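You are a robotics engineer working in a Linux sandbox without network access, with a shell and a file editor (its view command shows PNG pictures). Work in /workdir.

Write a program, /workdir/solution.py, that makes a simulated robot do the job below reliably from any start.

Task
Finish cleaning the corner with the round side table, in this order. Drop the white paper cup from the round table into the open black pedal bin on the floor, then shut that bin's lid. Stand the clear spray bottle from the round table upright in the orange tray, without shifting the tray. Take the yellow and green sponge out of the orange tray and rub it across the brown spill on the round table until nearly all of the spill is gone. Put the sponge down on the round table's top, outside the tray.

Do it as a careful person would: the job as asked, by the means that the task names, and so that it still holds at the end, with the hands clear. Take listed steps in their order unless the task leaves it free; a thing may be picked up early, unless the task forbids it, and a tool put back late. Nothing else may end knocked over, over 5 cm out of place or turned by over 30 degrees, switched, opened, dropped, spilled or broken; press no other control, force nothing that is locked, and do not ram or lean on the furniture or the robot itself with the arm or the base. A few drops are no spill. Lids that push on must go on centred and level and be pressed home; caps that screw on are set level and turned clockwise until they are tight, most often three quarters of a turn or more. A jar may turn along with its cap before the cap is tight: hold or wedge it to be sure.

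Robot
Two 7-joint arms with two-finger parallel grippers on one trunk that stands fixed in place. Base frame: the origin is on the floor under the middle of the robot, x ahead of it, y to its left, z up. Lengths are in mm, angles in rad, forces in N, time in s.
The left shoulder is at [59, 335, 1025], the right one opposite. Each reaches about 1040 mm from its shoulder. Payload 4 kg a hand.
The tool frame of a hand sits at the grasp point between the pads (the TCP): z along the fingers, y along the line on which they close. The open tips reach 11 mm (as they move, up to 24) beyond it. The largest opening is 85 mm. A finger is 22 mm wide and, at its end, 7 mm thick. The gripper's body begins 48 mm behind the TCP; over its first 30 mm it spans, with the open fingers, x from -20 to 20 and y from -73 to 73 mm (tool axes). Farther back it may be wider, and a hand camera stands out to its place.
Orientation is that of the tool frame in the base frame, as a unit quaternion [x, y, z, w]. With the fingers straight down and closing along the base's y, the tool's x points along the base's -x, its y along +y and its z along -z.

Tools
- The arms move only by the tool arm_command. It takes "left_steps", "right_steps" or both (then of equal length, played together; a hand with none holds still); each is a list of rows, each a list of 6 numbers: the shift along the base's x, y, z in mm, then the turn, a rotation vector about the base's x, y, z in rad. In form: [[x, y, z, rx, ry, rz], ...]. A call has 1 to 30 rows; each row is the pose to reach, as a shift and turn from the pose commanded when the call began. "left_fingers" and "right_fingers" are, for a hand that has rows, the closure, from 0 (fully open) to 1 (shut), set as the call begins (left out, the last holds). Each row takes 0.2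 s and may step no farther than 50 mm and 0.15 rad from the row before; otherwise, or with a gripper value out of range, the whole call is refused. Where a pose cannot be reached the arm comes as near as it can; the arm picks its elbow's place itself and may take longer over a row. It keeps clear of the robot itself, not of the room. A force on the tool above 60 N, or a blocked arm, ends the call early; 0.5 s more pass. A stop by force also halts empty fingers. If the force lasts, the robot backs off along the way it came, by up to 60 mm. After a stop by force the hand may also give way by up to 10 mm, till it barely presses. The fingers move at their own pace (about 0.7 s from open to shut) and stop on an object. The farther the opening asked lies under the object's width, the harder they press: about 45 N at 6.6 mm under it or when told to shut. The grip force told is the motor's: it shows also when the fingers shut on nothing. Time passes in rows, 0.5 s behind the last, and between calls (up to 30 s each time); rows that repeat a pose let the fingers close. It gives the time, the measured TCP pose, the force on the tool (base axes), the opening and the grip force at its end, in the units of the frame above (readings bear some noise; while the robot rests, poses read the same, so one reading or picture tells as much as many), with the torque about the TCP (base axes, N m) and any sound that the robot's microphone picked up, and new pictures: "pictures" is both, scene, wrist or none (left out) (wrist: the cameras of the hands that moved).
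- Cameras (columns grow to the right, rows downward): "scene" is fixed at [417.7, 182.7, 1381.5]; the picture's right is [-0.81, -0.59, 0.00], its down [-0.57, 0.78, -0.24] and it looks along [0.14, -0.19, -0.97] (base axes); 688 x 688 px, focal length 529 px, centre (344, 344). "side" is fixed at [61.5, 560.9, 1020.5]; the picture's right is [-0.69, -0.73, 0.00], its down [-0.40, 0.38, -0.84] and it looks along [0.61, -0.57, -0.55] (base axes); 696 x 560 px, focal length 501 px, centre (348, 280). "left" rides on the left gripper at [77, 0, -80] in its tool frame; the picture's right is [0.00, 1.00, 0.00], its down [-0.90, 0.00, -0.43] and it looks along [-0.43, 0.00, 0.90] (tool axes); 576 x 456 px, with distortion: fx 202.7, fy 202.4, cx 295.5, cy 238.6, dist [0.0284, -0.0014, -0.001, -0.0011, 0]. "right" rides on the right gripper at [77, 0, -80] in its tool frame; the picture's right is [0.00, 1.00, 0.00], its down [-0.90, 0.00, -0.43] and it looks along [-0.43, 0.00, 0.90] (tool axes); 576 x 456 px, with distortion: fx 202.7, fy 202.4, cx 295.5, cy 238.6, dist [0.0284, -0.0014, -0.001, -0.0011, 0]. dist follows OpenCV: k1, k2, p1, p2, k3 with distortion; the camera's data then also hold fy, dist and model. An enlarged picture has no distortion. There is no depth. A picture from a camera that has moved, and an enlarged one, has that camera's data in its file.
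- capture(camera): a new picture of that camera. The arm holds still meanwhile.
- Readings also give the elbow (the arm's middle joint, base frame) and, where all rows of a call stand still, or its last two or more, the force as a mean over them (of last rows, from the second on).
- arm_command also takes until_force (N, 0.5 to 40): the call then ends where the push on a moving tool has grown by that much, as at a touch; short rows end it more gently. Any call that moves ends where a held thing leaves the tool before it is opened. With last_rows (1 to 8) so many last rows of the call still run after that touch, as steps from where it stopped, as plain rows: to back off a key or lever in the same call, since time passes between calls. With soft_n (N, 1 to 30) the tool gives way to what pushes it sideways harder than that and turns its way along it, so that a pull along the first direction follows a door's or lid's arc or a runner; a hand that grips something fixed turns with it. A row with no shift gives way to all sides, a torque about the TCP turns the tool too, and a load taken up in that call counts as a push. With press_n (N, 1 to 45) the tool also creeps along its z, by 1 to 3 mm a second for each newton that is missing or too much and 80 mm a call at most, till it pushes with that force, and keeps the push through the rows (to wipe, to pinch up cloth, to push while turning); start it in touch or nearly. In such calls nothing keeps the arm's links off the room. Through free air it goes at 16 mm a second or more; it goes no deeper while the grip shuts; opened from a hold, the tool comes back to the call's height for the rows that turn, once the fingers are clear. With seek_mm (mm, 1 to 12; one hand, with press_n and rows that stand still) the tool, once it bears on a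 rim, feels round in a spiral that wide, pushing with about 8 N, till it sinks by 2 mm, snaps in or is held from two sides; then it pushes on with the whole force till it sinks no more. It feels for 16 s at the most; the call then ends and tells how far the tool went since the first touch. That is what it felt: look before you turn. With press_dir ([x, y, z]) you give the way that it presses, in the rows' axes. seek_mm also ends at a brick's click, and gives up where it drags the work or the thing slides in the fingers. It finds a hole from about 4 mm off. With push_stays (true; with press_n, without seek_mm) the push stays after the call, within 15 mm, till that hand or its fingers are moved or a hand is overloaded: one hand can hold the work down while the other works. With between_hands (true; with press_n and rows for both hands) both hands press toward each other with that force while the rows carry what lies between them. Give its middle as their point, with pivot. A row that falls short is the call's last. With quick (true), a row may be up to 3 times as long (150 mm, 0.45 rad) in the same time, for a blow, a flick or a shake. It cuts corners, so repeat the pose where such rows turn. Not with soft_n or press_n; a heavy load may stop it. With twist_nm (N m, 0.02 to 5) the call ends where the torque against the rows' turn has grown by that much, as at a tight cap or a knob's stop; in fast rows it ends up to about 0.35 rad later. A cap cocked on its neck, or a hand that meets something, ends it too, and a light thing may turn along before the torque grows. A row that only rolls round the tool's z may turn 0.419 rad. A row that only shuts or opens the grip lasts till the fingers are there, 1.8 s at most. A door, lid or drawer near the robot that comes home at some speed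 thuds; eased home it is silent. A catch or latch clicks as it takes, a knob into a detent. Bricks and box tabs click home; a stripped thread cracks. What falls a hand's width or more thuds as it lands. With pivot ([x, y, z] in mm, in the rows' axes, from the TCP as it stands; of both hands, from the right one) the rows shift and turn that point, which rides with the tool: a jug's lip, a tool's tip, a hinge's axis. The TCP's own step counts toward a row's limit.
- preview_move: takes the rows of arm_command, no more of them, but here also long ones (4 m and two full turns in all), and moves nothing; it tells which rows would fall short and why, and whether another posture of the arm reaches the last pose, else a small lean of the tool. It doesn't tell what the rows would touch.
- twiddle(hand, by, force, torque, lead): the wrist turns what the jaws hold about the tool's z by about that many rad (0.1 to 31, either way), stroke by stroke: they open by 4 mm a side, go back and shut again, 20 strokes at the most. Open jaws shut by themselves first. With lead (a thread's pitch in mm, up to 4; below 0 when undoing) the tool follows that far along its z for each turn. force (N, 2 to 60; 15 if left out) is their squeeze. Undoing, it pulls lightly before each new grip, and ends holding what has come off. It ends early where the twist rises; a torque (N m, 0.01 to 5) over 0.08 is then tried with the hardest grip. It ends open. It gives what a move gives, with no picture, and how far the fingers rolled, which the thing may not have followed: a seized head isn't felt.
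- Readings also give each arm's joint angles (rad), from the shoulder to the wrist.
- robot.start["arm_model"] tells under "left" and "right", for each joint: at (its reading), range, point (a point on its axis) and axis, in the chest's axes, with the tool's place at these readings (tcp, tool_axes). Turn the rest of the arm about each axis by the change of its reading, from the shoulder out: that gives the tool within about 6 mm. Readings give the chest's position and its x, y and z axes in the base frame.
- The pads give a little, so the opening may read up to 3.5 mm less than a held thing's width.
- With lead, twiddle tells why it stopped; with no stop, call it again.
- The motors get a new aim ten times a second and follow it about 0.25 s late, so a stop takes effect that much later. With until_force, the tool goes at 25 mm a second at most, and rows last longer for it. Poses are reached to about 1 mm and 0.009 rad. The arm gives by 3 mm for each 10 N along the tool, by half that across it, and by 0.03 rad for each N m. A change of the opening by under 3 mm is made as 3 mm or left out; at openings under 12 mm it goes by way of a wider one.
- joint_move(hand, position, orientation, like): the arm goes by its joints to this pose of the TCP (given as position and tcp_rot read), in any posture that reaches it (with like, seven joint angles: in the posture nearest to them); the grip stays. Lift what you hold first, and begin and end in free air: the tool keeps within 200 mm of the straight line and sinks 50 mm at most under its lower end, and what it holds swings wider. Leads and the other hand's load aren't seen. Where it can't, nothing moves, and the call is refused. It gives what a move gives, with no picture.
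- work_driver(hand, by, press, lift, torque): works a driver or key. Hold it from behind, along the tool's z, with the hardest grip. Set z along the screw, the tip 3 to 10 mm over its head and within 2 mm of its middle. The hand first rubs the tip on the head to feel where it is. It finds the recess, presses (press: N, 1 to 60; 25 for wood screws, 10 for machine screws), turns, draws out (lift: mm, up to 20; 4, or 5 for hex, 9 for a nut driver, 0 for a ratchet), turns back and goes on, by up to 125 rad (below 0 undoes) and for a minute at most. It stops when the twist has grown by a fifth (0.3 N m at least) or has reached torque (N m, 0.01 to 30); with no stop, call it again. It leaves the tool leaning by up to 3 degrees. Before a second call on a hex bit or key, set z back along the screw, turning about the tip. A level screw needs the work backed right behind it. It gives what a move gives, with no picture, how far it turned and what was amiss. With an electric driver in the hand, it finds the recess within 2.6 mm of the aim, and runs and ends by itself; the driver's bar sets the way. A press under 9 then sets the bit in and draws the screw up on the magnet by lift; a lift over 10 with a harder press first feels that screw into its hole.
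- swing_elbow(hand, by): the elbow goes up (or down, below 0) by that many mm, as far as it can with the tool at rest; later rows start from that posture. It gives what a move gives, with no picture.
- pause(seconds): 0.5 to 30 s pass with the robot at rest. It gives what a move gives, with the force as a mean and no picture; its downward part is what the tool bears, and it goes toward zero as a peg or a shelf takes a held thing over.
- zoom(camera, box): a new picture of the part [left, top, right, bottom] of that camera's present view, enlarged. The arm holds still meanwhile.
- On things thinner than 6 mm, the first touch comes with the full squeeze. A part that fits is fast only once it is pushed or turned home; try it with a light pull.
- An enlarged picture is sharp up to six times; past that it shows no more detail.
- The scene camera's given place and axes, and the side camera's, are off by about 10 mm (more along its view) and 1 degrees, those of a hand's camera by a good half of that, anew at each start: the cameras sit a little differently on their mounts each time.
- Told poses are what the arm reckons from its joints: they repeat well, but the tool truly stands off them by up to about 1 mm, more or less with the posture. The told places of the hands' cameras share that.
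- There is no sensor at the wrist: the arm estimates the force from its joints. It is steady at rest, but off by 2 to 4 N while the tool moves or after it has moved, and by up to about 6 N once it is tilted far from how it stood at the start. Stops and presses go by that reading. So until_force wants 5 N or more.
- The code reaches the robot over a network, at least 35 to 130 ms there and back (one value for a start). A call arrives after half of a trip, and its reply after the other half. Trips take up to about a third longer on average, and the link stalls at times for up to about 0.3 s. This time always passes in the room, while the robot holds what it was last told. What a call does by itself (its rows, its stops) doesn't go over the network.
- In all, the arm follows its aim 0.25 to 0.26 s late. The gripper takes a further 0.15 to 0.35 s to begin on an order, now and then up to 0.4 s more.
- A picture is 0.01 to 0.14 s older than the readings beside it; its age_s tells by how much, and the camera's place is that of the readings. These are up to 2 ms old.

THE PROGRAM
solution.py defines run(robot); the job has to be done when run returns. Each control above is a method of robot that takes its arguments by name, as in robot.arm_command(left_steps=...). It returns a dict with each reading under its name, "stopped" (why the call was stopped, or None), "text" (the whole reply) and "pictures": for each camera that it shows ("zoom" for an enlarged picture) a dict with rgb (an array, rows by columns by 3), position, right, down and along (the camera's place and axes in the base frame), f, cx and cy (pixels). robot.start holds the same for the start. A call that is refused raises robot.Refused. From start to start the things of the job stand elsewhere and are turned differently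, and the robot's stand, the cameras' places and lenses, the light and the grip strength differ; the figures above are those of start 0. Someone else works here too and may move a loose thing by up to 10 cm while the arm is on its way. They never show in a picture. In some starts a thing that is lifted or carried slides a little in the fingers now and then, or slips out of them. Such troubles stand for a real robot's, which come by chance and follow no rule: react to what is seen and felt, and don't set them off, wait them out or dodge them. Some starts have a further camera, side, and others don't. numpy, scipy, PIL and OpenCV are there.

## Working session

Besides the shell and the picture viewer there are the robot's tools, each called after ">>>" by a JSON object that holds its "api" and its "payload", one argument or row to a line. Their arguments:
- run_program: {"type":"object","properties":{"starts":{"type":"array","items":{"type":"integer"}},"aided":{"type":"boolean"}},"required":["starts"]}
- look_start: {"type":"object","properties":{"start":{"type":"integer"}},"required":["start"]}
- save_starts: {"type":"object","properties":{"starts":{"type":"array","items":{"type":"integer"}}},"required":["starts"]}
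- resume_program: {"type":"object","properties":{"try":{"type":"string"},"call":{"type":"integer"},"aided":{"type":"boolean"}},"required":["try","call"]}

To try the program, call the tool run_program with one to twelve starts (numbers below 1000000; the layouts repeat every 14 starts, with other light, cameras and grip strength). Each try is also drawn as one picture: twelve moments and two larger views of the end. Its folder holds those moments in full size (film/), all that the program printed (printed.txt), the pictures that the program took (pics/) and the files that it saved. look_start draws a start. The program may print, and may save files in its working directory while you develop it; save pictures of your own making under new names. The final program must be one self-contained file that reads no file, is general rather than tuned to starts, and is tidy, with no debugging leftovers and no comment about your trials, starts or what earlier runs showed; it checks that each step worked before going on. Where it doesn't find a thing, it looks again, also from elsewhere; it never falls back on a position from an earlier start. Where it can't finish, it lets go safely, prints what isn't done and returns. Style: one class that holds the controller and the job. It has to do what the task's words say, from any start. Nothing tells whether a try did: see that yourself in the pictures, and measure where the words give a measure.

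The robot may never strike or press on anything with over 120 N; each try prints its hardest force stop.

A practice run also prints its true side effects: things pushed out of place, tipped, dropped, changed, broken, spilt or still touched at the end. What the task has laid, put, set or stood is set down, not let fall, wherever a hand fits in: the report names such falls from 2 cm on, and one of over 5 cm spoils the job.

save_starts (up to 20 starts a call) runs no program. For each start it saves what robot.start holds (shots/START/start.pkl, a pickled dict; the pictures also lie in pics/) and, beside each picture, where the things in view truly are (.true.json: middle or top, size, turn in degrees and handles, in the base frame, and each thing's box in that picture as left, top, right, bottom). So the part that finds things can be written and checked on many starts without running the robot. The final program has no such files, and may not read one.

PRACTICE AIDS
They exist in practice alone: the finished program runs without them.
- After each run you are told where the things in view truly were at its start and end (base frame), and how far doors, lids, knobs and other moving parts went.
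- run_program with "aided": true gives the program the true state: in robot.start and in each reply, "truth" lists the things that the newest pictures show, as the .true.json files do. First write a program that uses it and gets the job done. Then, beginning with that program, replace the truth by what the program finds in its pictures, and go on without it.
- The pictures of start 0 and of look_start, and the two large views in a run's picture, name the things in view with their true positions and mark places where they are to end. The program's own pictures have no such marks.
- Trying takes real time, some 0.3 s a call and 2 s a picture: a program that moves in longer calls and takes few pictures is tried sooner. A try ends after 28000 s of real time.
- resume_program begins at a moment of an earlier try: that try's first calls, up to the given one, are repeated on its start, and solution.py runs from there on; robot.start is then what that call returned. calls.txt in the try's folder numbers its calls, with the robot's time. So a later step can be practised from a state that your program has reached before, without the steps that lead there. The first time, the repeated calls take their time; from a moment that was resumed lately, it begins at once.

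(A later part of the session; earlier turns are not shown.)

>>> {"api": "run_program", "payload": {
  "starts": [105,101,102,103,104,106,107,108,109,121]
}}

```text
start 105: the program ran to its end; ended at 240 s after 189 calls; force stops 0; side effects: none; picture: runs/019_start105/film.png
truly, at the start (base frame, mm): used paper cup middle [589.0, -193.0, 556.0], turned 142.0 degrees; inner pail middle [536.0, 154.0, 173.0], turned -42.0 degrees; floor bin lid middle [653.0, 284.0, 427.0], turned to 98.0 degrees (shut 0.0, open 98.0); spray bottle middle [672.0, -403.0, 593.0], turned -45.0 degrees; orange tray top [800.0, -106.0, 524.0], turned -57.0 degrees; sponge middle [767.0, -56.0, 540.0]; round side table top [675.0, -291.0, 521.0], turned -45.0 degrees; clear spray bottle trigger middle [653.0, -384.0, 672.0], turned to -0.0 degrees (shut 0.0, open 20.0); spray head middle [666.0, -397.0, 618.0], turned -45.0 degrees; plastic tray middle [800.0, -106.0, 543.0], turned -57.0 degrees
truly, at the end (base frame, mm): used paper cup middle [640.0, -256.0, 556.0], turned 154.0 degrees; inner pail middle [536.0, 154.0, 173.0], turned -42.0 degrees; floor bin lid middle [653.0, 284.0, 427.0], turned to 98.0 degrees (shut 0.0, open 98.0); spray bottle middle [672.0, -403.0, 593.0], turned -45.0 degrees; orange tray top [800.0, -106.0, 524.0], turned -57.0 degrees; sponge middle [767.0, -56.0, 540.0]; round side table top [675.0, -291.0, 521.0], turned -45.0 degrees; clear spray bottle trigger middle [653.0, -384.0, 672.0], turned to -0.0 degrees (shut 0.0, open 20.0); spray head middle [666.0, -397.0, 618.0], turned -45.0 degrees; plastic tray middle [800.0, -106.0, 543.0], turned -57.0 degrees; round side table middle [813.0, -238.0, 261.0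], turned -45.0 degrees
truly, parts that move: floor bin lid turns from 0 (shut) to 98 (open) degrees: 98 at the start, 98 to 98 on the way, 98 at the end; clear spray bottle trigger turns from 0 (shut) to 20 (open) degrees: -0 at the start, -0 to -0 on the way, -0 at the end; floor bin pail handle turns from 0 (shut) to 180 (open) degrees: -0 at the start, -0 to -0 on the way, -0 at the end

start 101: the program ran to its end; ended at 252 s after 189 calls; force stops 0; side effects: none; picture: runs/019_start101/film.png
truly, at the start (base frame, mm): used paper cup middle [625.0, -78.0, 556.0], turned -8.0 degrees; inner pail middle [571.0, 260.0, 173.0], turned -42.0 degrees; floor bin lid middle [688.0, 390.0, 427.0], turned to 98.0 degrees (shut 0.0, open 98.0); spray bottle middle [707.0, -297.0, 593.0], turned -45.0 degrees; orange tray top [835.0, 0.0, 524.0], turned -57.0 degrees; sponge middle [802.0, 50.0, 540.0]; round side table top [710.0, -185.0, 521.0], turned -45.0 degrees; clear spray bottle trigger middle [689.0, -278.0, 672.0], turned to -0.0 degrees (shut 0.0, open 20.0); spray head middle [701.0, -291.0, 618.0], turned -45.0 degrees
truly, at the end (base frame, mm): used paper cup middle [673.0, -149.0, 556.0], turned -16.0 degrees; inner pail middle [571.0, 260.0, 173.0], turned -42.0 degrees; floor bin lid middle [688.0, 390.0, 427.0], turned to 98.0 degrees (shut 0.0, open 98.0); spray bottle middle [707.0, -297.0, 593.0], turned -45.0 degrees; orange tray top [835.0, 0.0, 524.0], turned -57.0 degrees; sponge middle [802.0, 50.0, 540.0]; round side table top [710.0, -185.0, 521.0], turned -45.0 degrees; clear spray bottle trigger middle [689.0, -278.0, 672.0], turned to -0.0 degrees (shut 0.0, open 20.0); spray head middle [701.0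, -291.0, 618.0], turned -45.0 degrees; plastic tray middle [835.0, 0.0, 543.0], turned -57.0 degrees; round side table middle [848.0, -132.0, 261.0], turned -45.0 degrees
truly, parts that move: floor bin lid turns from 0 (shut) to 98 (open) degrees: 98 at the start, 98 to 98 on the way, 98 at the end; clear spray bottle trigger turns from 0 (shut) to 20 (open) degrees: -0 at the start, -0 to -0 on the way, -0 at the end; floor bin pail handle turns from 0 (shut) to 180 (open) degrees: -0 at the start, -0 to -0 on the way, -0 at the end

start 102: the program ran to its end; ended at 238 s after 189 calls; force stops 0; side effects: none; picture: runs/019_start102/film.png
truly, at the start (base frame, mm): used paper cup middle [653.0, -96.0, 556.0], turned -41.0 degrees; inner pail middle [607.0, 225.0, 173.0], turned -42.0 degrees; floor bin lid middle [723.0, 355.0, 427.0], turned to 98.0 degrees (shut 0.0, open 98.0); spray bottle middle [743.0, -332.0, 593.0], turned -45.0 degrees; orange tray top [870.0, -36.0, 524.0], turned -57.0 degrees; sponge middle [838.0, 15.0, 540.0]; round side table top [745.0, -220.0, 521.0], turned -45.0 degrees; clear spray bottle trigger middle [724.0, -313.0, 672.0], turned to -0.0 degrees (shut 0.0, open 20.0); spray head middle [737.0, -326.0, 618.0], turned -45.0 degrees; plastic tray middle [870.0, -36.0, 543.0], turned -57.0 degrees
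truly, at the end (base frame, mm): used paper cup middle [713.0, -187.0, 556.0], turned -27.0 degrees; inner pail middle [607.0, 225.0, 173.0], turned -42.0 degrees; floor bin lid middle [723.0, 355.0, 427.0], turned to 98.0 degrees (shut 0.0, open 98.0); spray bottle middle [743.0, -332.0, 593.0], turned -45.0 degrees; orange tray top [870.0, -36.0, 524.0], turned -57.0 degrees; sponge middle [838.0, 15.0, 540.0]; round side table top [745.0, -220.0, 521.0], turned -45.0 degrees; clear spray bottle trigger middle [724.0, -313.0, 672.0], turned to -0.0 degrees (shut 0.0, open 20.0); spray head middle [737.0, -326.0, 618.0], turned -45.0 degrees; plastic tray middle [870.0, -36.0, 543.0], turned -57.0 degrees; round side table middle [883.0, -167.0, 261.0], turned -45.0 degrees
truly, parts that move: floor bin lid turns from 0 (shut) to 98 (open) degrees: 98 at the start, 98 to 98 on the way, 98 at the end; clear spray bottle trigger turns from 0 (shut) to 20 (open) degrees: -0 at the start, -0 to -0 on the way, -0 at the end; floor bin pail handle turns from 0 (shut) to 180 (open) degrees: -0 at the start, -0 to -0 on the way, -0 at the end

start 103: the program ran to its end; ended at 238 s after 189 calls; force stops 0; side effects: none; picture: runs/019_start103/film.png
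truly, at the start (base frame, mm): used paper cup middle [547.0, -155.0, 556.0], turned -146.0 degrees; inner pail middle [501.0, 190.0, 173.0], turned -42.0 degrees; floor bin lid middle [617.0, 319.0, 427.0], turned to 98.0 degrees (shut 0.0, open 98.0); spray bottle middle [636.0, -368.0, 593.0], turned -45.0 degrees; orange tray top [764.0, -71.0, 524.0], turned -57.0 degrees; sponge middle [732.0, -21.0, 540.0]; round side table top [639.0, -256.0, 521.0], turned -45.0 degrees; spray head middle [630.0, -362.0, 618.0], turned -45.0 degrees; plastic tray middle [764.0, -71.0, 543.0], turned -57.0 degrees; round side table middle [777.0, -203.0, 261.0], turned -45.0 degrees
truly, at the end (base frame, mm): used paper cup middle [603.0, -222.0, 556.0], turned -134.0 degrees; inner pail middle [501.0, 190.0, 173.0], turned -42.0 degrees; floor bin lid middle [617.0, 319.0, 427.0], turned to 98.0 degrees (shut 0.0, open 98.0); spray bottle middle [636.0, -368.0, 593.0], turned -45.0 degrees; orange tray top [764.0, -71.0, 524.0], turned -57.0 degrees; sponge middle [732.0, -21.0, 540.0]; round side table top [639.0, -256.0, 521.0], turned -45.0 degrees; clear spray bottle trigger middle [618.0, -349.0, 672.0], turned to -0.0 degrees (shut 0.0, open 20.0); spray head middle [630.0, -362.0, 618.0], turned -45.0 degrees; plastic tray middle [764.0, -71.0, 543.0], turned -57.0 degrees; round side table middle [777.0, -203.0, 261.0], turned -45.0 degrees
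truly, parts that move: floor bin lid turns from 0 (shut) to 98 (open) degrees: 98 at the start, 98 to 98 on the way, 98 at the end; clear spray bottle trigger turns from 0 (shut) to 20 (open) degrees: -0 at the start, -0 to -0 on the way, -0 at the end; floor bin pail handle turns from 0 (shut) to 180 (open) degrees: -0 at the start, -0 to -0 on the way, -0 at the end

start 104: the program ran to its end; ended at 244 s after 190 calls; force stops 0; side effects: none; picture: runs/019_start104/film.png
truly, at the start (base frame, mm): used paper cup middle [559.0, -95.0, 556.0], turned 17.0 degrees; inner pail middle [501.0, 260.0, 173.0], turned -42.0 degrees; floor bin lid middle [617.0, 390.0, 427.0], turned to 98.0 degrees (shut 0.0, open 98.0); spray bottle middle [637.0, -297.0, 593.0], turned -45.0 degrees; orange tray top [764.0, 0.0, 524.0], turned -57.0 degrees; sponge middle [732.0, 50.0, 540.0]; round side table top [639.0, -185.0, 521.0], turned -45.0 degrees; clear spray bottle trigger middle [618.0, -278.0, 672.0], turned to -0.0 degrees (shut 0.0, open 20.0); spray head middle [630.0, -291.0, 618.0], turned -45.0 degrees; plastic tray middle [764.0, 0.0, 543.0], turned -57.0 degrees
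truly, at the end (base frame, mm): used paper cup middle [607.0, -152.0, 556.0], turned 18.0 degrees; inner pail middle [501.0, 260.0, 173.0], turned -42.0 degrees; floor bin lid middle [617.0, 390.0, 427.0], turned to 98.0 degrees (shut 0.0, open 98.0); spray bottle middle [637.0, -297.0, 593.0], turned -45.0 degrees; orange tray top [764.0, 0.0, 524.0], turned -57.0 degrees; sponge middle [732.0, 50.0, 540.0]; round side table top [639.0, -185.0, 521.0], turned -45.0 degrees; clear spray bottle trigger middle [618.0, -278.0, 672.0], turned to -0.0 degrees (shut 0.0, open 20.0); spray head middle [630.0, -291.0, 618.0], turned -45.0 degrees; plastic tray middle [764.0, 0.0, 543.0], turned -57.0 degrees; round side table middle [777.0, -132.0, 261.0], turned -45.0 degrees
truly, parts that move: floor bin lid turns from 0 (shut) to 98 (open) degrees: 98 at the start, 98 to 98 on the way, 98 at the end; clear spray bottle trigger turns from 0 (shut) to 20 (open) degrees: -0 at the start, -0 to -0 on the way, -0 at the end; floor bin pail handle turns from 0 (shut) to 180 (open) degrees: -0 at the start, -0 to -0 on the way, -0 at the end

start 106: the program ran to its end; ended at 248 s after 189 calls; force stops 0; side effects: none; picture: runs/019_start106/film.png
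truly, at the start (base frame, mm): used paper cup middle [619.0, -90.0, 556.0], turned -32.0 degrees; inner pail middle [571.0, 260.0, 173.0], turned -42.0 degrees; floor bin lid middle [688.0, 390.0, 427.0], turned to 98.0 degrees (shut 0.0, open 98.0); spray bottle middle [707.0, -297.0, 593.0], turned -45.0 degrees; orange tray top [835.0, 0.0, 524.0], turned -57.0 degrees; sponge middle [802.0, 50.0, 540.0]; round side table top [710.0, -185.0, 521.0], turned -45.0 degrees; spray head middle [701.0, -291.0, 618.0], turned -45.0 degrees; plastic tray middle [835.0, 0.0, 543.0], turned -57.0 degrees
truly, at the end (base frame, mm): used paper cup middle [673.0, -149.0, 556.0], turned -16.0 degrees; inner pail middle [571.0, 260.0, 173.0], turned -42.0 degrees; floor bin lid middle [688.0, 390.0, 427.0], turned to 98.0 degrees (shut 0.0, open 98.0); spray bottle middle [707.0, -297.0, 593.0], turned -45.0 degrees; orange tray top [835.0, 0.0, 524.0], turned -57.0 degrees; sponge middle [802.0, 50.0, 540.0]; round side table top [710.0, -185.0, 521.0], turned -45.0 degrees; clear spray bottle trigger middle [689.0, -278.0, 672.0], turned to -0.0 degrees (shut 0.0, open 20.0); spray head middle [701.0, -291.0, 618.0], turned -45.0 degrees; plastic tray middle [835.0, 0.0, 543.0], turned -57.0 degrees; round side table middle [848.0, -132.0, 261.0], turned -45.0 degrees
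truly, parts that move: floor bin lid turns from 0 (shut) to 98 (open) degrees: 98 at the start, 98 to 98 on the way, 98 at the end; clear spray bottle trigger turns from 0 (shut) to 20 (open) degrees: -0 at the start, -0 to -0 on the way, -0 at the end; floor bin pail handle turns from 0 (shut) to 180 (open) degrees: -0 at the start, -0 to -0 on the way, -0 at the end

start 107: the program ran to its end; ended at 240 s after 194 calls; force stops 0; side effects: none; picture: runs/019_start107/film.png
truly, at the start (base frame, mm): used paper cup middle [571.0, -165.0, 556.0], turned 141.0 degrees; inner pail middle [536.0, 225.0, 173.0], turned -42.0 degrees; floor bin lid middle [653.0, 355.0, 427.0], turned to 98.0 degrees (shut 0.0, open 98.0); spray bottle middle [672.0, -332.0, 593.0], turned -45.0 degrees; orange tray top [800.0, -36.0, 524.0], turned -57.0 degrees; sponge middle [767.0, 14.0, 540.0]; round side table top [675.0, -220.0, 521.0], turned -45.0 degrees; clear spray bottle trigger middle [653.0, -313.0, 672.0], turned to -0.0 degrees (shut 0.0, open 20.0); spray head middle [666.0, -326.0, 618.0], turned -45.0 degrees
truly, at the end (base frame, mm): used paper cup middle [595.0, -216.0, 547.0], turned 161.0 degrees; inner pail middle [536.0, 225.0, 173.0], turned -42.0 degrees; floor bin lid middle [653.0, 355.0, 427.0], turned to 98.0 degrees (shut 0.0, open 98.0); spray bottle middle [672.0, -332.0, 593.0], turned -45.0 degrees; orange tray top [800.0, -36.0, 524.0], turned -57.0 degrees; sponge middle [767.0, 14.0, 540.0]; round side table top [675.0, -220.0, 521.0], turned -45.0 degrees; clear spray bottle trigger middle [653.0, -313.0, 672.0], turned to -0.0 degrees (shut 0.0, open 20.0); spray head middle [666.0, -326.0, 618.0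], turned -45.0 degrees; plastic tray middle [800.0, -36.0, 543.0], turned -57.0 degrees; round side table middle [813.0, -167.0, 261.0], turned -45.0 degrees
truly, parts that move: floor bin lid turns from 0 (shut) to 98 (open) degrees: 98 at the start, 98 to 98 on the way, 98 at the end; clear spray bottle trigger turns from 0 (shut) to 20 (open) degrees: -0 at the start, -0 to -0 on the way, -0 at the end

start 108: the program ran to its end; ended at 238 s after 190 calls; force stops 0; side effects: none; picture: runs/019_start108/film.png
truly, at the start (base frame, mm): used paper cup middle [550.0, -114.0, 556.0], turned -143.0 degrees; inner pail middle [501.0, 260.0, 173.0], turned -42.0 degrees; floor bin lid middle [617.0, 390.0, 427.0], turned to 98.0 degrees (shut 0.0, open 98.0); spray bottle middle [637.0, -297.0, 593.0], turned -45.0 degrees; orange tray top [764.0, 0.0, 524.0], turned -57.0 degrees; sponge middle [732.0, 50.0, 540.0]; round side table top [639.0, -185.0, 521.0], turned -45.0 degrees; clear spray bottle trigger middle [618.0, -278.0, 672.0], turned to -0.0 degrees (shut 0.0, open 20.0); spray head middle [630.0, -291.0, 618.0], turned -45.0 degrees; plastic tray middle [764.0, 0.0, 543.0], turned -57.0 degrees; round side table middle [777.0, -132.0, 261.0], turned -45.0 degrees
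truly, at the end (base frame, mm): used paper cup middle [603.0, -149.0, 556.0], turned -144.0 degrees; inner pail middle [501.0, 260.0, 173.0], turned -42.0 degrees; floor bin lid middle [617.0, 390.0, 427.0], turned to 98.0 degrees (shut 0.0, open 98.0); spray bottle middle [637.0, -297.0, 593.0], turned -45.0 degrees; orange tray top [764.0, 0.0, 524.0], turned -57.0 degrees; sponge middle [732.0, 50.0, 540.0]; round side table top [639.0, -185.0, 521.0], turned -45.0 degrees; clear spray bottle trigger middle [618.0, -278.0, 672.0], turned to -0.0 degrees (shut 0.0, open 20.0); spray head middle [630.0, -291.0, 618.0], turned -45.0 degrees; plastic tray middle [764.0, 0.0, 543.0], turned -57.0 degrees; round side table middle [777.0, -132.0, 261.0], turned -45.0 degrees
truly, parts that move: floor bin lid turns from 0 (shut) to 98 (open) degrees: 98 at the start, 98 to 98 on the way, 98 at the end; clear spray bottle trigger turns from 0 (shut) to 20 (open) degrees: -0 at the start, -0 to -0 on the way, -0 at the end; floor bin pail handle turns from 0 (shut) to 180 (open) degrees: -0 at the start, -0 to -0 on the way, -0 at the end

start 109: the program ran to its end; ended at 237 s after 189 calls; force stops 0; side effects: none; picture: runs/019_start109/film.png
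truly, at the start (base frame, mm): used paper cup middle [547.0, -155.0, 556.0], turned 61.0 degrees; inner pail middle [501.0, 190.0, 173.0], turned -42.0 degrees; floor bin lid middle [617.0, 320.0, 427.0], turned to 98.0 degrees (shut 0.0, open 98.0); spray bottle middle [637.0, -367.0, 593.0], turned -45.0 degrees; orange tray top [764.0, -71.0, 524.0], turned -57.0 degrees; sponge middle [732.0, -21.0, 540.0]; round side table top [639.0, -256.0, 521.0], turned -45.0 degrees; clear spray bottle trigger middle [618.0, -349.0, 672.0], turned to -0.0 degrees (shut 0.0, open 20.0); spray head middle [631.0, -361.0, 618.0], turned -45.0 degrees; plastic tray middle [764.0, -71.0, 543.0], turned -57.0 degrees
truly, at the end (base frame, mm): used paper cup middle [603.0, -221.0, 556.0], turned 46.0 degrees; inner pail middle [501.0, 190.0, 173.0], turned -42.0 degrees; floor bin lid middle [617.0, 320.0, 427.0], turned to 98.0 degrees (shut 0.0, open 98.0); spray bottle middle [637.0, -367.0, 593.0], turned -45.0 degrees; orange tray top [764.0, -71.0, 524.0], turned -57.0 degrees; sponge middle [732.0, -21.0, 540.0]; round side table top [639.0, -256.0, 521.0], turned -45.0 degrees; clear spray bottle trigger middle [618.0, -349.0, 672.0], turned to -0.0 degrees (shut 0.0, open 20.0); spray head middle [631.0, -361.0, 618.0], turned -45.0 degrees; plastic tray middle [764.0, -71.0, 543.0], turned -57.0 degrees; round side table middle [777.0, -203.0, 261.0], turned -45.0 degrees
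truly, parts that move: floor bin lid turns from 0 (shut) to 98 (open) degrees: 98 at the start, 98 to 98 on the way, 98 at the end; clear spray bottle trigger turns from 0 (shut) to 20 (open) degrees: -0 at the start, -0 to -0 on the way, -0 at the end; floor bin pail handle turns from 0 (shut) to 180 (open) degrees: -0 at the start, -0 to -0 on the way, -0 at the end

start 121: the program ran to its end; ended at 241 s after 189 calls; force stops 0; side effects: none; picture: runs/019_start121/film.png
truly, at the start (base frame, mm): used paper cup middle [571.0, -165.0, 556.0], turned 141.0 degrees; inner pail middle [536.0, 225.0, 173.0], turned -42.0 degrees; floor bin lid middle [653.0, 355.0, 427.0], turned to 98.0 degrees (shut 0.0, open 98.0); spray bottle middle [672.0, -332.0, 593.0], turned -45.0 degrees; orange tray top [800.0, -36.0, 524.0], turned -57.0 degrees; sponge middle [767.0, 14.0, 540.0]; round side table top [675.0, -220.0, 521.0], turned -45.0 degrees; clear spray bottle trigger middle [653.0, -313.0, 672.0], turned to -0.0 degrees (shut 0.0, open 20.0); spray head middle [666.0, -326.0, 618.0], turned -45.0 degrees; plastic tray middle [800.0, -36.0, 543.0], turned -57.0 degrees; round side table middle [813.0, -167.0, 261.0], turned -45.0 degrees
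truly, at the end (base frame, mm): used paper cup middle [641.0, -186.0, 556.0], turned 118.0 degrees; inner pail middle [536.0, 225.0, 173.0], turned -42.0 degrees; floor bin lid middle [653.0, 355.0, 427.0], turned to 98.0 degrees (shut 0.0, open 98.0); spray bottle middle [672.0, -332.0, 593.0], turned -45.0 degrees; orange tray top [800.0, -36.0, 524.0], turned -57.0 degrees; sponge middle [767.0, 14.0, 540.0]; round side table top [675.0, -220.0, 521.0], turned -45.0 degrees; clear spray bottle trigger middle [653.0, -313.0, 672.0], turned to -0.0 degrees (shut 0.0, open 20.0); spray head middle [666.0, -326.0, 618.0], turned -45.0 degrees; plastic tray middle [800.0, -36.0, 543.0], turned -57.0 degrees; round side table middle [813.0, -167.0, 261.0], turned -45.0 degrees
truly, parts that move: floor bin lid turns from 0 (shut) to 98 (open) degrees: 98 at the start, 98 to 98 on the way, 98 at the end; clear spray bottle trigger turns from 0 (shut) to 20 (open) degrees: -0 at the start, -0 to -0 on the way, -0 at the end
```

```bash
cd /workdir; for d in runs/019_start*; do echo "== $d"; cat $d/cyc.txt; done
```

```text
== runs/019_start101
g58.8/2.2 p60.1/10.4 l67.6/0.1! 58.4/0.7 58.4/1.2 58.4/1.3 58.4/1.3 58.4/0.8 d58.8/2.1 off 2.0
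g58.0/2.5 p57.3/1.5 l57.3/0.5 57.3/0.5 57.3/1.0 57.3/0.9 57.3/0.8 57.3/1.2 d57.3/1.4 off 3.0
g58.8/1.5 p58.4/0.4 l58.4/0.8 58.4/0.7 58.4/1.2 58.4/1.0 58.4/1.0 58.4/1.2 d58.4/1.0 off 1.0
g58.4/0.3! p58.4/0.3 l58.4/0.7 58.4/0.4 58.4/1.3 58.4/0.5 58.4/0.9 58.4/0.7 d58.4/0.6 off 1.0
g58.4/1.0 p58.4/0.8 l58.4/0.6 58.4/0.8 58.4/0.9 58.4/0.9 58.4/0.5 58.4/0.2 d58.4/0.9! off 4.0
g56.8/16.3 p58.8/0.6 l58.8/1.2! 58.8/0.9 58.8/0.6 58.8/1.0 58.8/0.2 58.8/1.1 d58.8/0.5 off 2.0
g58.4/0.7! p58.4/0.9 l58.4/0.5 58.4/0.9 58.4/0.8 58.4/0.8 58.4/0.9 58.4/0.8 d58.4/0.4 off 2.0
g51.2/7.6 p58.4/0.5 l58.4/1.1! 58.4/1.1 58.4/0.5 58.4/0.9 58.4/0.3 58.4/0.1 d58.4/0.7 off 2.0
g51.2/8.0 p58.8/0.4 l58.8/0.7! 58.8/0.0 58.8/0.9 58.8/0.8 58.8/0.6 58.8/0.7 d58.8/0.4 off 1.0
g58.0/2.2 p57.5/1.8 l57.5/1.3 57.5/0.8 57.5/0.7 57.5/1.3 57.5/1.1 57.5/0.7 d57.5/0.6 off 1.0
== runs/019_start102
g58.7/1.9! p58.3/1.8 l58.3/1.0 58.3/1.4 58.3/1.4 58.3/0.9 58.3/0.8 58.3/1.4 d58.3/1.2 off 2.0
g59.0/4.6! p58.3/0.7 l58.7/1.2 58.7/0.2 58.3/1.4 58.3/1.0 58.7/1.3 58.3/1.7 d58.7/1.1 off 3.0
g58.7/1.5! p58.7/1.2 l58.7/1.1 58.7/0.4 58.7/0.7 58.7/1.6 58.7/1.2 58.7/1.1 d58.7/0.6 off 2.0
g58.7/1.7! p58.3/1.7 l58.3/0.7 58.3/0.6 58.3/1.2 58.3/1.7 58.3/1.5 58.3/0.9 d58.3/1.5 off 1.0
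g56.2/2.5 p56.2/1.9 l56.2/2.0 56.2/1.8 56.2/1.4 56.2/2.2 56.2/2.4 56.2/2.2 d56.2/2.4 off 3.0
g57.6/3.0 p57.2/2.2 l57.2/1.7 57.2/1.4 57.2/0.8 57.2/0.4 57.2/0.7! 57.2/1.2 d57.2/1.3 off 2.0
g58.3/0.7 p58.0/0.6 l58.0/0.5 58.0/0.1 58.0/0.1 58.0/0.4 58.0/0.4 58.3/0.9 d58.0/1.1! off 3.0
g56.9/2.2 p56.9/0.4 l56.9/0.5 56.9/1.4 56.9/0.8 56.9/0.8 56.9/1.2 56.9/0.5 d56.9/1.0 off 2.0
g56.9/1.6 p56.9/1.0 l56.9/0.9 56.9/0.5 56.9/0.9 56.9/0.8 56.9/0.7 56.9/0.5 d56.9/1.2 off 1.0
g56.9/2.0 p56.9/1.1 l56.9/0.7 56.9/1.0 56.9/0.6 56.9/1.3 56.9/0.8 56.9/1.1 d56.9/1.4 off 3.0
== runs/019_start103
g58.9/2.5 p58.9/2.3 l58.9/1.5 58.9/1.6 58.9/1.6 58.9/1.9 58.9/1.3 58.9/1.4 d58.9/1.9 off 1.0
g66.1/1.9! p58.9/1.1 l58.9/1.5 58.9/1.3 58.9/0.8 58.9/0.9 58.9/1.2 58.9/0.8 d58.9/1.3 off 1.0
g58.3/1.5! p58.3/2.1 l58.3/1.4! 58.3/1.6 58.3/1.2 58.3/1.7 58.3/1.4 58.3/0.6 d58.3/1.2 off 2.0
g58.9/1.6 p58.9/1.1 l58.9/1.1! 58.9/0.8 58.9/0.8 58.9/0.6 58.9/0.7 58.9/0.9 d58.9/0.7 off 1.0
g50.4/7.2 p58.9/0.3 l58.9/0.2! 58.9/0.2 58.9/0.2 58.9/1.3 58.9/0.7 58.9/0.5 d58.9/0.5 off 2.0
g50.8/7.2 p58.3/0.4 l58.3/0.1! 58.3/0.4 58.3/0.0 58.3/0.6 58.3/0.6 58.3/0.8 d58.3/0.4 off 1.0
g50.4/6.4 p58.9/0.9 l58.9/0.0! 58.9/0.7 58.9/0.5 58.9/0.1 58.9/0.6 58.9/1.0 d58.9/0.2 off 1.0
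g50.4/5.5 p58.0/0.3 l58.0/0.7! 58.0/0.3 58.0/0.6 58.0/1.2 58.0/0.9 58.0/1.1 d58.0/0.7 off 1.0
g58.3/1.2 p58.3/0.3 l58.0/0.7 58.0/0.6 58.3/0.4 58.0/0.5 58.0/0.6 58.0/0.2 d58.0/1.2 off 1.0
g58.3/0.9 p58.3/0.1 l58.3/0.3 58.3/0.3 58.3/0.4 58.3/0.8 58.3/1.0 58.3/0.4 d58.3/0.6 off 1.0
== runs/019_start104
g58.9/1.6 p58.9/1.5 l58.9/1.2 58.9/1.3 58.9/1.8 58.9/1.5 58.9/1.6! 58.9/0.9 d58.9/1.9 off 0.0
g58.0/0.1 p58.3/0.9 l58.3/0.5! 58.3/0.6 58.3/0.7 58.3/0.6 58.3/1.1 58.3/0.7 d58.3/0.7 off 2.0
g58.9/0.7 p58.9/0.3 l58.9/0.1 59.2/3.2 58.9/0.3 58.9/0.5 58.9/0.4 58.9/0.5 d58.9/1.2 off 1.0
g58.9/1.1 p58.9/0.6 l58.9/1.1 58.9/0.5 58.9/0.7 58.9/0.2 58.9/0.4 58.9/0.2 d58.9/0.8 off 1.0
g50.5/6.3 p58.3/0.3 l58.3/0.9! 58.3/0.8 58.3/0.3 58.3/1.2 58.3/0.4 58.3/0.8 d58.3/1.0 off 1.0
g58.3/0.5 p58.9/0.7 l58.9/1.3 58.9/0.4 58.9/0.4 58.9/0.6 58.3/0.5 58.9/1.0 d58.9/1.1 off 2.0
g58.9/1.2 p58.9/0.6 l58.9/0.5 58.9/0.4 58.9/0.7 58.9/0.3 58.9/0.5 58.9/0.1 d58.9/0.2 off 1.0
g59.2/1.9! p58.9/0.5 l58.9/0.4 58.9/0.9 58.9/0.1 58.9/0.5 58.9/0.6 58.9/0.9 d58.9/0.4 off 2.0
g50.8/5.3 p58.3/1.1 l58.3/0.6! 58.3/0.9 58.3/0.9 58.3/0.4 58.3/0.1 58.3/0.8 d58.3/0.8 off 1.0
g58.3/1.3 p58.3/0.9 l58.3/0.3 58.3/0.5 58.3/0.6 58.3/1.0 58.3/0.7 58.3/0.8 d58.3/1.3 off 4.0
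== runs/019_start105
g59.1/2.4 p58.8/1.4 l58.8/1.7 58.8/1.6 58.8/1.2 58.8/1.7 58.8/1.2 58.8/1.1 d58.8/1.2 off 0.0
g54.2/14.5 p58.4/1.4 l58.4/1.8! 58.4/1.2 58.4/1.2 58.4/1.1 58.4/1.4 58.4/0.9 d58.8/1.6 off 2.0
g58.8/1.6 p58.8/1.2 l58.8/1.2 58.8/1.5 58.8/1.5 58.8/1.1 58.8/1.4 58.8/1.2 d58.8/1.4 off 2.0
g59.1/2.0 p58.4/1.0 l58.4/0.7! 58.4/1.3 58.4/0.5 58.4/0.5 58.4/0.4 58.4/0.5 d58.4/1.1 off 2.0
g60.9/0.1! p57.7/1.5 l57.7/1.0 57.7/1.1 57.7/1.3 57.7/0.8 57.7/0.1 57.7/1.0 d57.7/0.7 off 2.0
g53.2/12.3 p58.4/0.7 l58.4/0.9! 58.4/0.6 58.4/0.8 58.4/0.8 58.4/0.5 58.4/0.3 d58.4/0.5 off 2.0
g58.8/1.5 p58.4/0.6 l58.4/1.2 58.4/0.1 58.4/0.4 58.4/0.8 58.4/0.8 58.4/0.3 d58.4/0.3 off 1.0
g64.8/2.0! p58.4/0.6 l58.4/0.6 58.4/1.1 58.4/0.9 58.4/0.6 58.4/0.3 58.4/0.6 d58.4/0.6 off 2.0
g58.8/0.9 p58.4/0.5 l58.4/0.5 59.8/3.6 58.4/0.9 58.4/0.5 58.4/0.4 58.4/0.7 d58.4/0.3 off 0.0
g58.4/0.9! p58.4/0.8 l58.4/1.0 58.4/0.8 58.4/0.1 58.4/0.1 58.4/0.2 58.4/0.4 d58.4/0.5 off 1.0
== runs/019_start106
g58.8/2.9 p58.8/1.0 l58.8/1.8 58.8/1.1 58.8/1.6 58.8/1.8 58.8/2.2 58.8/1.4 d58.8/1.5 off 1.0
g59.2/2.4 p59.2/2.3 l58.5/1.8! 58.5/1.2 58.5/1.6 58.5/1.8 58.5/1.8 58.5/1.9 d58.5/3.4 off 1.0
g59.2/2.1 p52.0/12.3 l59.2/2.1! 58.8/1.3 58.8/1.5 58.8/1.5 58.8/1.6 58.8/1.6 d58.8/1.5 off 2.0
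g58.8/2.5 p67.5/0.0 l58.8/4.1! 58.5/1.7 58.5/1.5 58.5/1.8 58.5/2.4 58.5/1.1 d58.5/2.6 off 1.0
g58.5/2.1! p58.5/1.4 l58.5/1.6! 58.5/1.4 58.5/1.6 58.5/1.2 58.5/1.9 58.5/1.6 d58.5/1.6 off 1.0
g58.8/1.9 p58.8/1.7 l58.8/1.4 58.8/2.1 58.8/1.3 58.8/1.4 58.8/1.2 58.8/1.3 d58.8/1.6 off 0.0
g58.8/1.4 p58.5/1.2 l59.5/6.5 58.5/1.2 58.5/1.3 58.5/0.9 58.5/0.8 58.5/0.9 d58.5/0.7 off 1.0
g58.5/1.7 p58.5/0.9 l58.5/0.8! 58.5/1.1 58.5/1.1 58.5/1.0 58.5/0.4 58.5/1.1 d58.5/1.3 off 1.0
g58.8/1.0 p58.5/1.2 l58.5/0.4! 58.5/0.5 58.5/0.4 58.5/0.8 58.5/1.2 58.5/0.9 d58.5/0.7 off 1.0
g58.5/0.6 p58.5/1.1 l58.5/0.4 58.5/0.2 58.5/0.7 58.5/0.9 58.5/0.6 58.5/0.6 d58.5/0.3 off 1.0
== runs/019_start107
g59.2/1.5 p58.8/1.0 l58.8/0.0 58.8/0.8 58.8/0.6 58.8/0.1 58.8/0.5 58.8/0.8 d58.8/0.4 off 1.0
g59.2/1.7 p59.2/1.7 l58.8/1.2 58.8/1.0 58.8/1.4 58.8/1.2 58.8/1.2 58.8/1.3 d58.8/1.3 off 1.0
g59.2/1.6 p59.2/1.3 l59.2/1.6 59.2/0.6 59.2/1.1 59.2/1.2 59.2/0.4 59.2/1.4 d59.2/1.0 off 1.0
g59.2/3.4 p58.8/1.5 l58.8/0.8 58.8/1.2 58.4/0.6 58.8/1.5 58.4/1.6 58.8/0.8 d58.4/1.1 off 1.0
g59.6/2.9 p58.8/0.5 l58.8/0.8 58.8/0.6 58.8/0.8 58.8/0.6 58.8/0.0 58.8/0.8 d58.8/1.0 off 2.0
g59.2/1.7 p58.8/0.4 l58.8/1.0 58.8/0.3 58.8/0.8 58.8/1.1 58.8/0.7 58.8/0.5 d58.8/1.1 off 0.0
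g59.2/1.3 p58.8/0.5 l58.8/0.9 58.8/0.4 58.8/0.8 58.8/0.7 58.8/0.6 58.8/0.7 d58.8/0.2 off 1.0
g59.2/1.1 p58.8/1.0 l58.8/0.6 58.8/0.6 58.8/0.9 58.8/1.0 58.8/0.4 58.8/0.4 d58.8/0.9 off 1.0
g59.2/1.4 p58.8/0.9 l58.8/0.3 58.8/0.4 58.8/0.8 58.8/0.9 58.8/0.9 58.8/0.7 d58.8/1.1 off 0.0
g59.2/1.8 p67.6/0.1 l58.8/0.8! 59.2/1.0 54.8/11.9 58.4/0.0! 58.8/0.6 58.4/0.0 d58.4/0.1 off 0.0
== runs/019_start108
g58.8/2.2 p58.8/1.6 l58.8/1.2 58.8/1.4 58.8/1.8 58.8/1.6 58.8/1.4 58.8/1.7 d58.8/1.6 off 1.0
g58.8/2.3 p58.8/1.9 l58.8/1.5 60.8/11.3! 58.8/1.5 58.8/1.8 58.8/1.8! 58.8/1.3 d58.8/3.3 off 0.0
g58.8/2.0 p58.8/1.4 l58.8/1.2! 58.8/1.6 58.8/2.3 58.8/2.0 58.8/1.4 58.8/1.7 d58.8/1.8 off 1.0
g58.8/1.9 p59.2/2.4 l58.3/2.0 58.3/1.8 58.3/1.7 58.3/2.2 58.3/1.5 58.3/1.8 d58.3/3.3 off 1.0
g58.8/2.1 p58.8/2.5 l58.8/1.7 58.8/2.0 58.8/1.5 58.8/1.6 58.8/1.4 58.8/1.3 d58.8/1.9 off 1.0
g58.8/1.9 p58.8/1.7 l58.8/1.8 58.8/1.5 58.8/1.6 58.8/2.1 58.8/1.7 58.8/1.3 d58.8/1.7 off 1.0
g58.8/1.8 p58.8/2.0 l58.8/1.5 58.8/1.5 58.8/1.9 58.8/1.6 58.8/1.3 58.8/1.9 d58.8/1.1 off 1.0
g58.8/1.6 p58.8/2.3 l58.8/1.4 58.8/1.8 58.8/1.4 58.8/2.0 58.8/1.8 58.8/1.8 d58.8/1.9 off 1.0
g58.8/1.6 p58.8/2.2 l58.8/1.3 58.8/1.5 58.8/1.0 58.8/1.2 58.8/1.6 58.8/1.8 d58.8/1.5 off 1.0
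g58.8/1.6 p58.8/1.5 l58.8/1.5 58.8/1.7 58.8/1.3 58.8/1.3 58.8/1.6 58.8/1.6 d58.8/0.9 off 1.0
== runs/019_start109
g58.9/1.0 p58.9/1.0 l58.3/0.9 58.3/0.7 58.3/0.7 58.3/1.0 58.3/0.6 58.3/0.8 d58.3/0.8 off 1.0
g58.9/1.7! p58.9/1.5 l58.9/1.1 58.9/1.8 58.9/1.4 58.9/2.0 58.9/1.1 58.9/1.2 d58.9/1.8 off 1.0
g58.3/3.5 p58.3/2.0 l58.3/1.1 58.3/1.1 58.3/1.1 58.3/0.9 58.3/0.8 58.3/0.4 d58.3/1.0 off 1.0
g58.3/2.1 p58.3/0.8 l58.3/0.3 58.3/0.9 58.3/1.2 58.3/0.9 58.3/1.1 58.3/0.3 d58.3/0.5 off 1.0
g50.8/6.6 p58.9/0.4 l58.9/0.6! 58.9/0.7 58.9/0.7 58.9/1.5 58.9/0.8 58.9/0.5 d58.9/0.7 off 1.0
g58.0/0.1! p58.9/0.6 l58.9/1.1 58.9/0.9 58.9/1.2 58.9/0.3 58.9/0.8 58.9/1.0 d58.9/0.7 off 0.0
g58.3/0.0! p58.9/0.8 l58.9/0.6! 58.9/0.2 58.9/0.5 58.9/0.3 58.9/0.0 58.9/0.0 d58.9/0.3 off 2.0
g56.7/2.7 p56.7/1.0 l56.4/0.9 56.4/0.4 56.4/0.7 56.7/1.1 56.4/0.9 56.7/1.1 d56.7/0.8 off 1.0
g56.7/1.6 p56.7/1.0 l56.7/1.3 56.7/1.0 56.7/0.5 56.7/0.8 56.7/0.2 56.7/0.8 d56.7/1.1 off 1.0
g57.4/0.1 p58.9/0.4 l58.9/0.9! 58.9/0.2 58.9/0.5 58.9/0.3 58.9/0.2 58.9/0.1 d58.9/0.2 off 1.0
== runs/019_start121
g56.0/13.6 p67.2/1.6 l68.0/0.1! 59.1/1.3 59.1/1.3 59.1/0.7 59.1/1.3 59.1/1.2 d59.5/2.8 off 1.0
g57.6/15.9 p58.4/1.1 l58.4/1.2 58.4/1.3 58.4/1.6 58.4/1.5 58.4/1.1 58.4/1.4 d58.4/1.3 off 2.0
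g58.4/2.2 p58.0/1.4 l58.0/1.5 58.0/1.4 58.0/1.5 58.0/1.5 58.0/1.7 58.0/0.9 d58.0/1.3 off 2.0
g59.1/2.4 p58.8/1.2 l58.8/1.3 58.8/1.2 58.8/0.3 58.8/1.9 58.8/0.8 58.8/1.1 d58.8/1.2 off 1.0
g54.3/11.9 p58.0/1.2 l58.0/1.6 58.0/1.4 58.0/0.9 58.0/1.0 58.0/1.0 58.0/1.0 d58.0/1.0 off 3.0
g59.1/2.3 p58.4/0.9 l58.4/1.0! 58.4/0.4 58.4/1.2 58.4/1.0 58.4/0.9 58.4/0.2 d58.4/0.4 off 1.0
g54.3/10.8 p58.8/0.4 l58.8/0.8! 58.8/0.3 58.8/0.7 58.8/0.9 58.8/0.9 58.8/0.9 d58.8/0.3 off 2.0
g54.9/11.0 p58.8/0.3 l58.8/0.9! 58.8/0.6 58.8/1.0 58.8/0.6 58.8/0.1 58.8/0.1 d58.8/0.7 off 1.0
g60.1/0.4! p58.8/0.8 l58.8/0.7 58.8/0.3 58.8/0.6 58.8/0.6 58.8/1.1 58.8/0.7 d58.8/0.2 off 3.0
g58.0/6.0 p58.8/0.8 l58.8/0.7 58.8/0.7 58.8/0.5 58.8/0.3 58.8/1.4 58.8/0.9 d58.8/0.8 off 2.0
```

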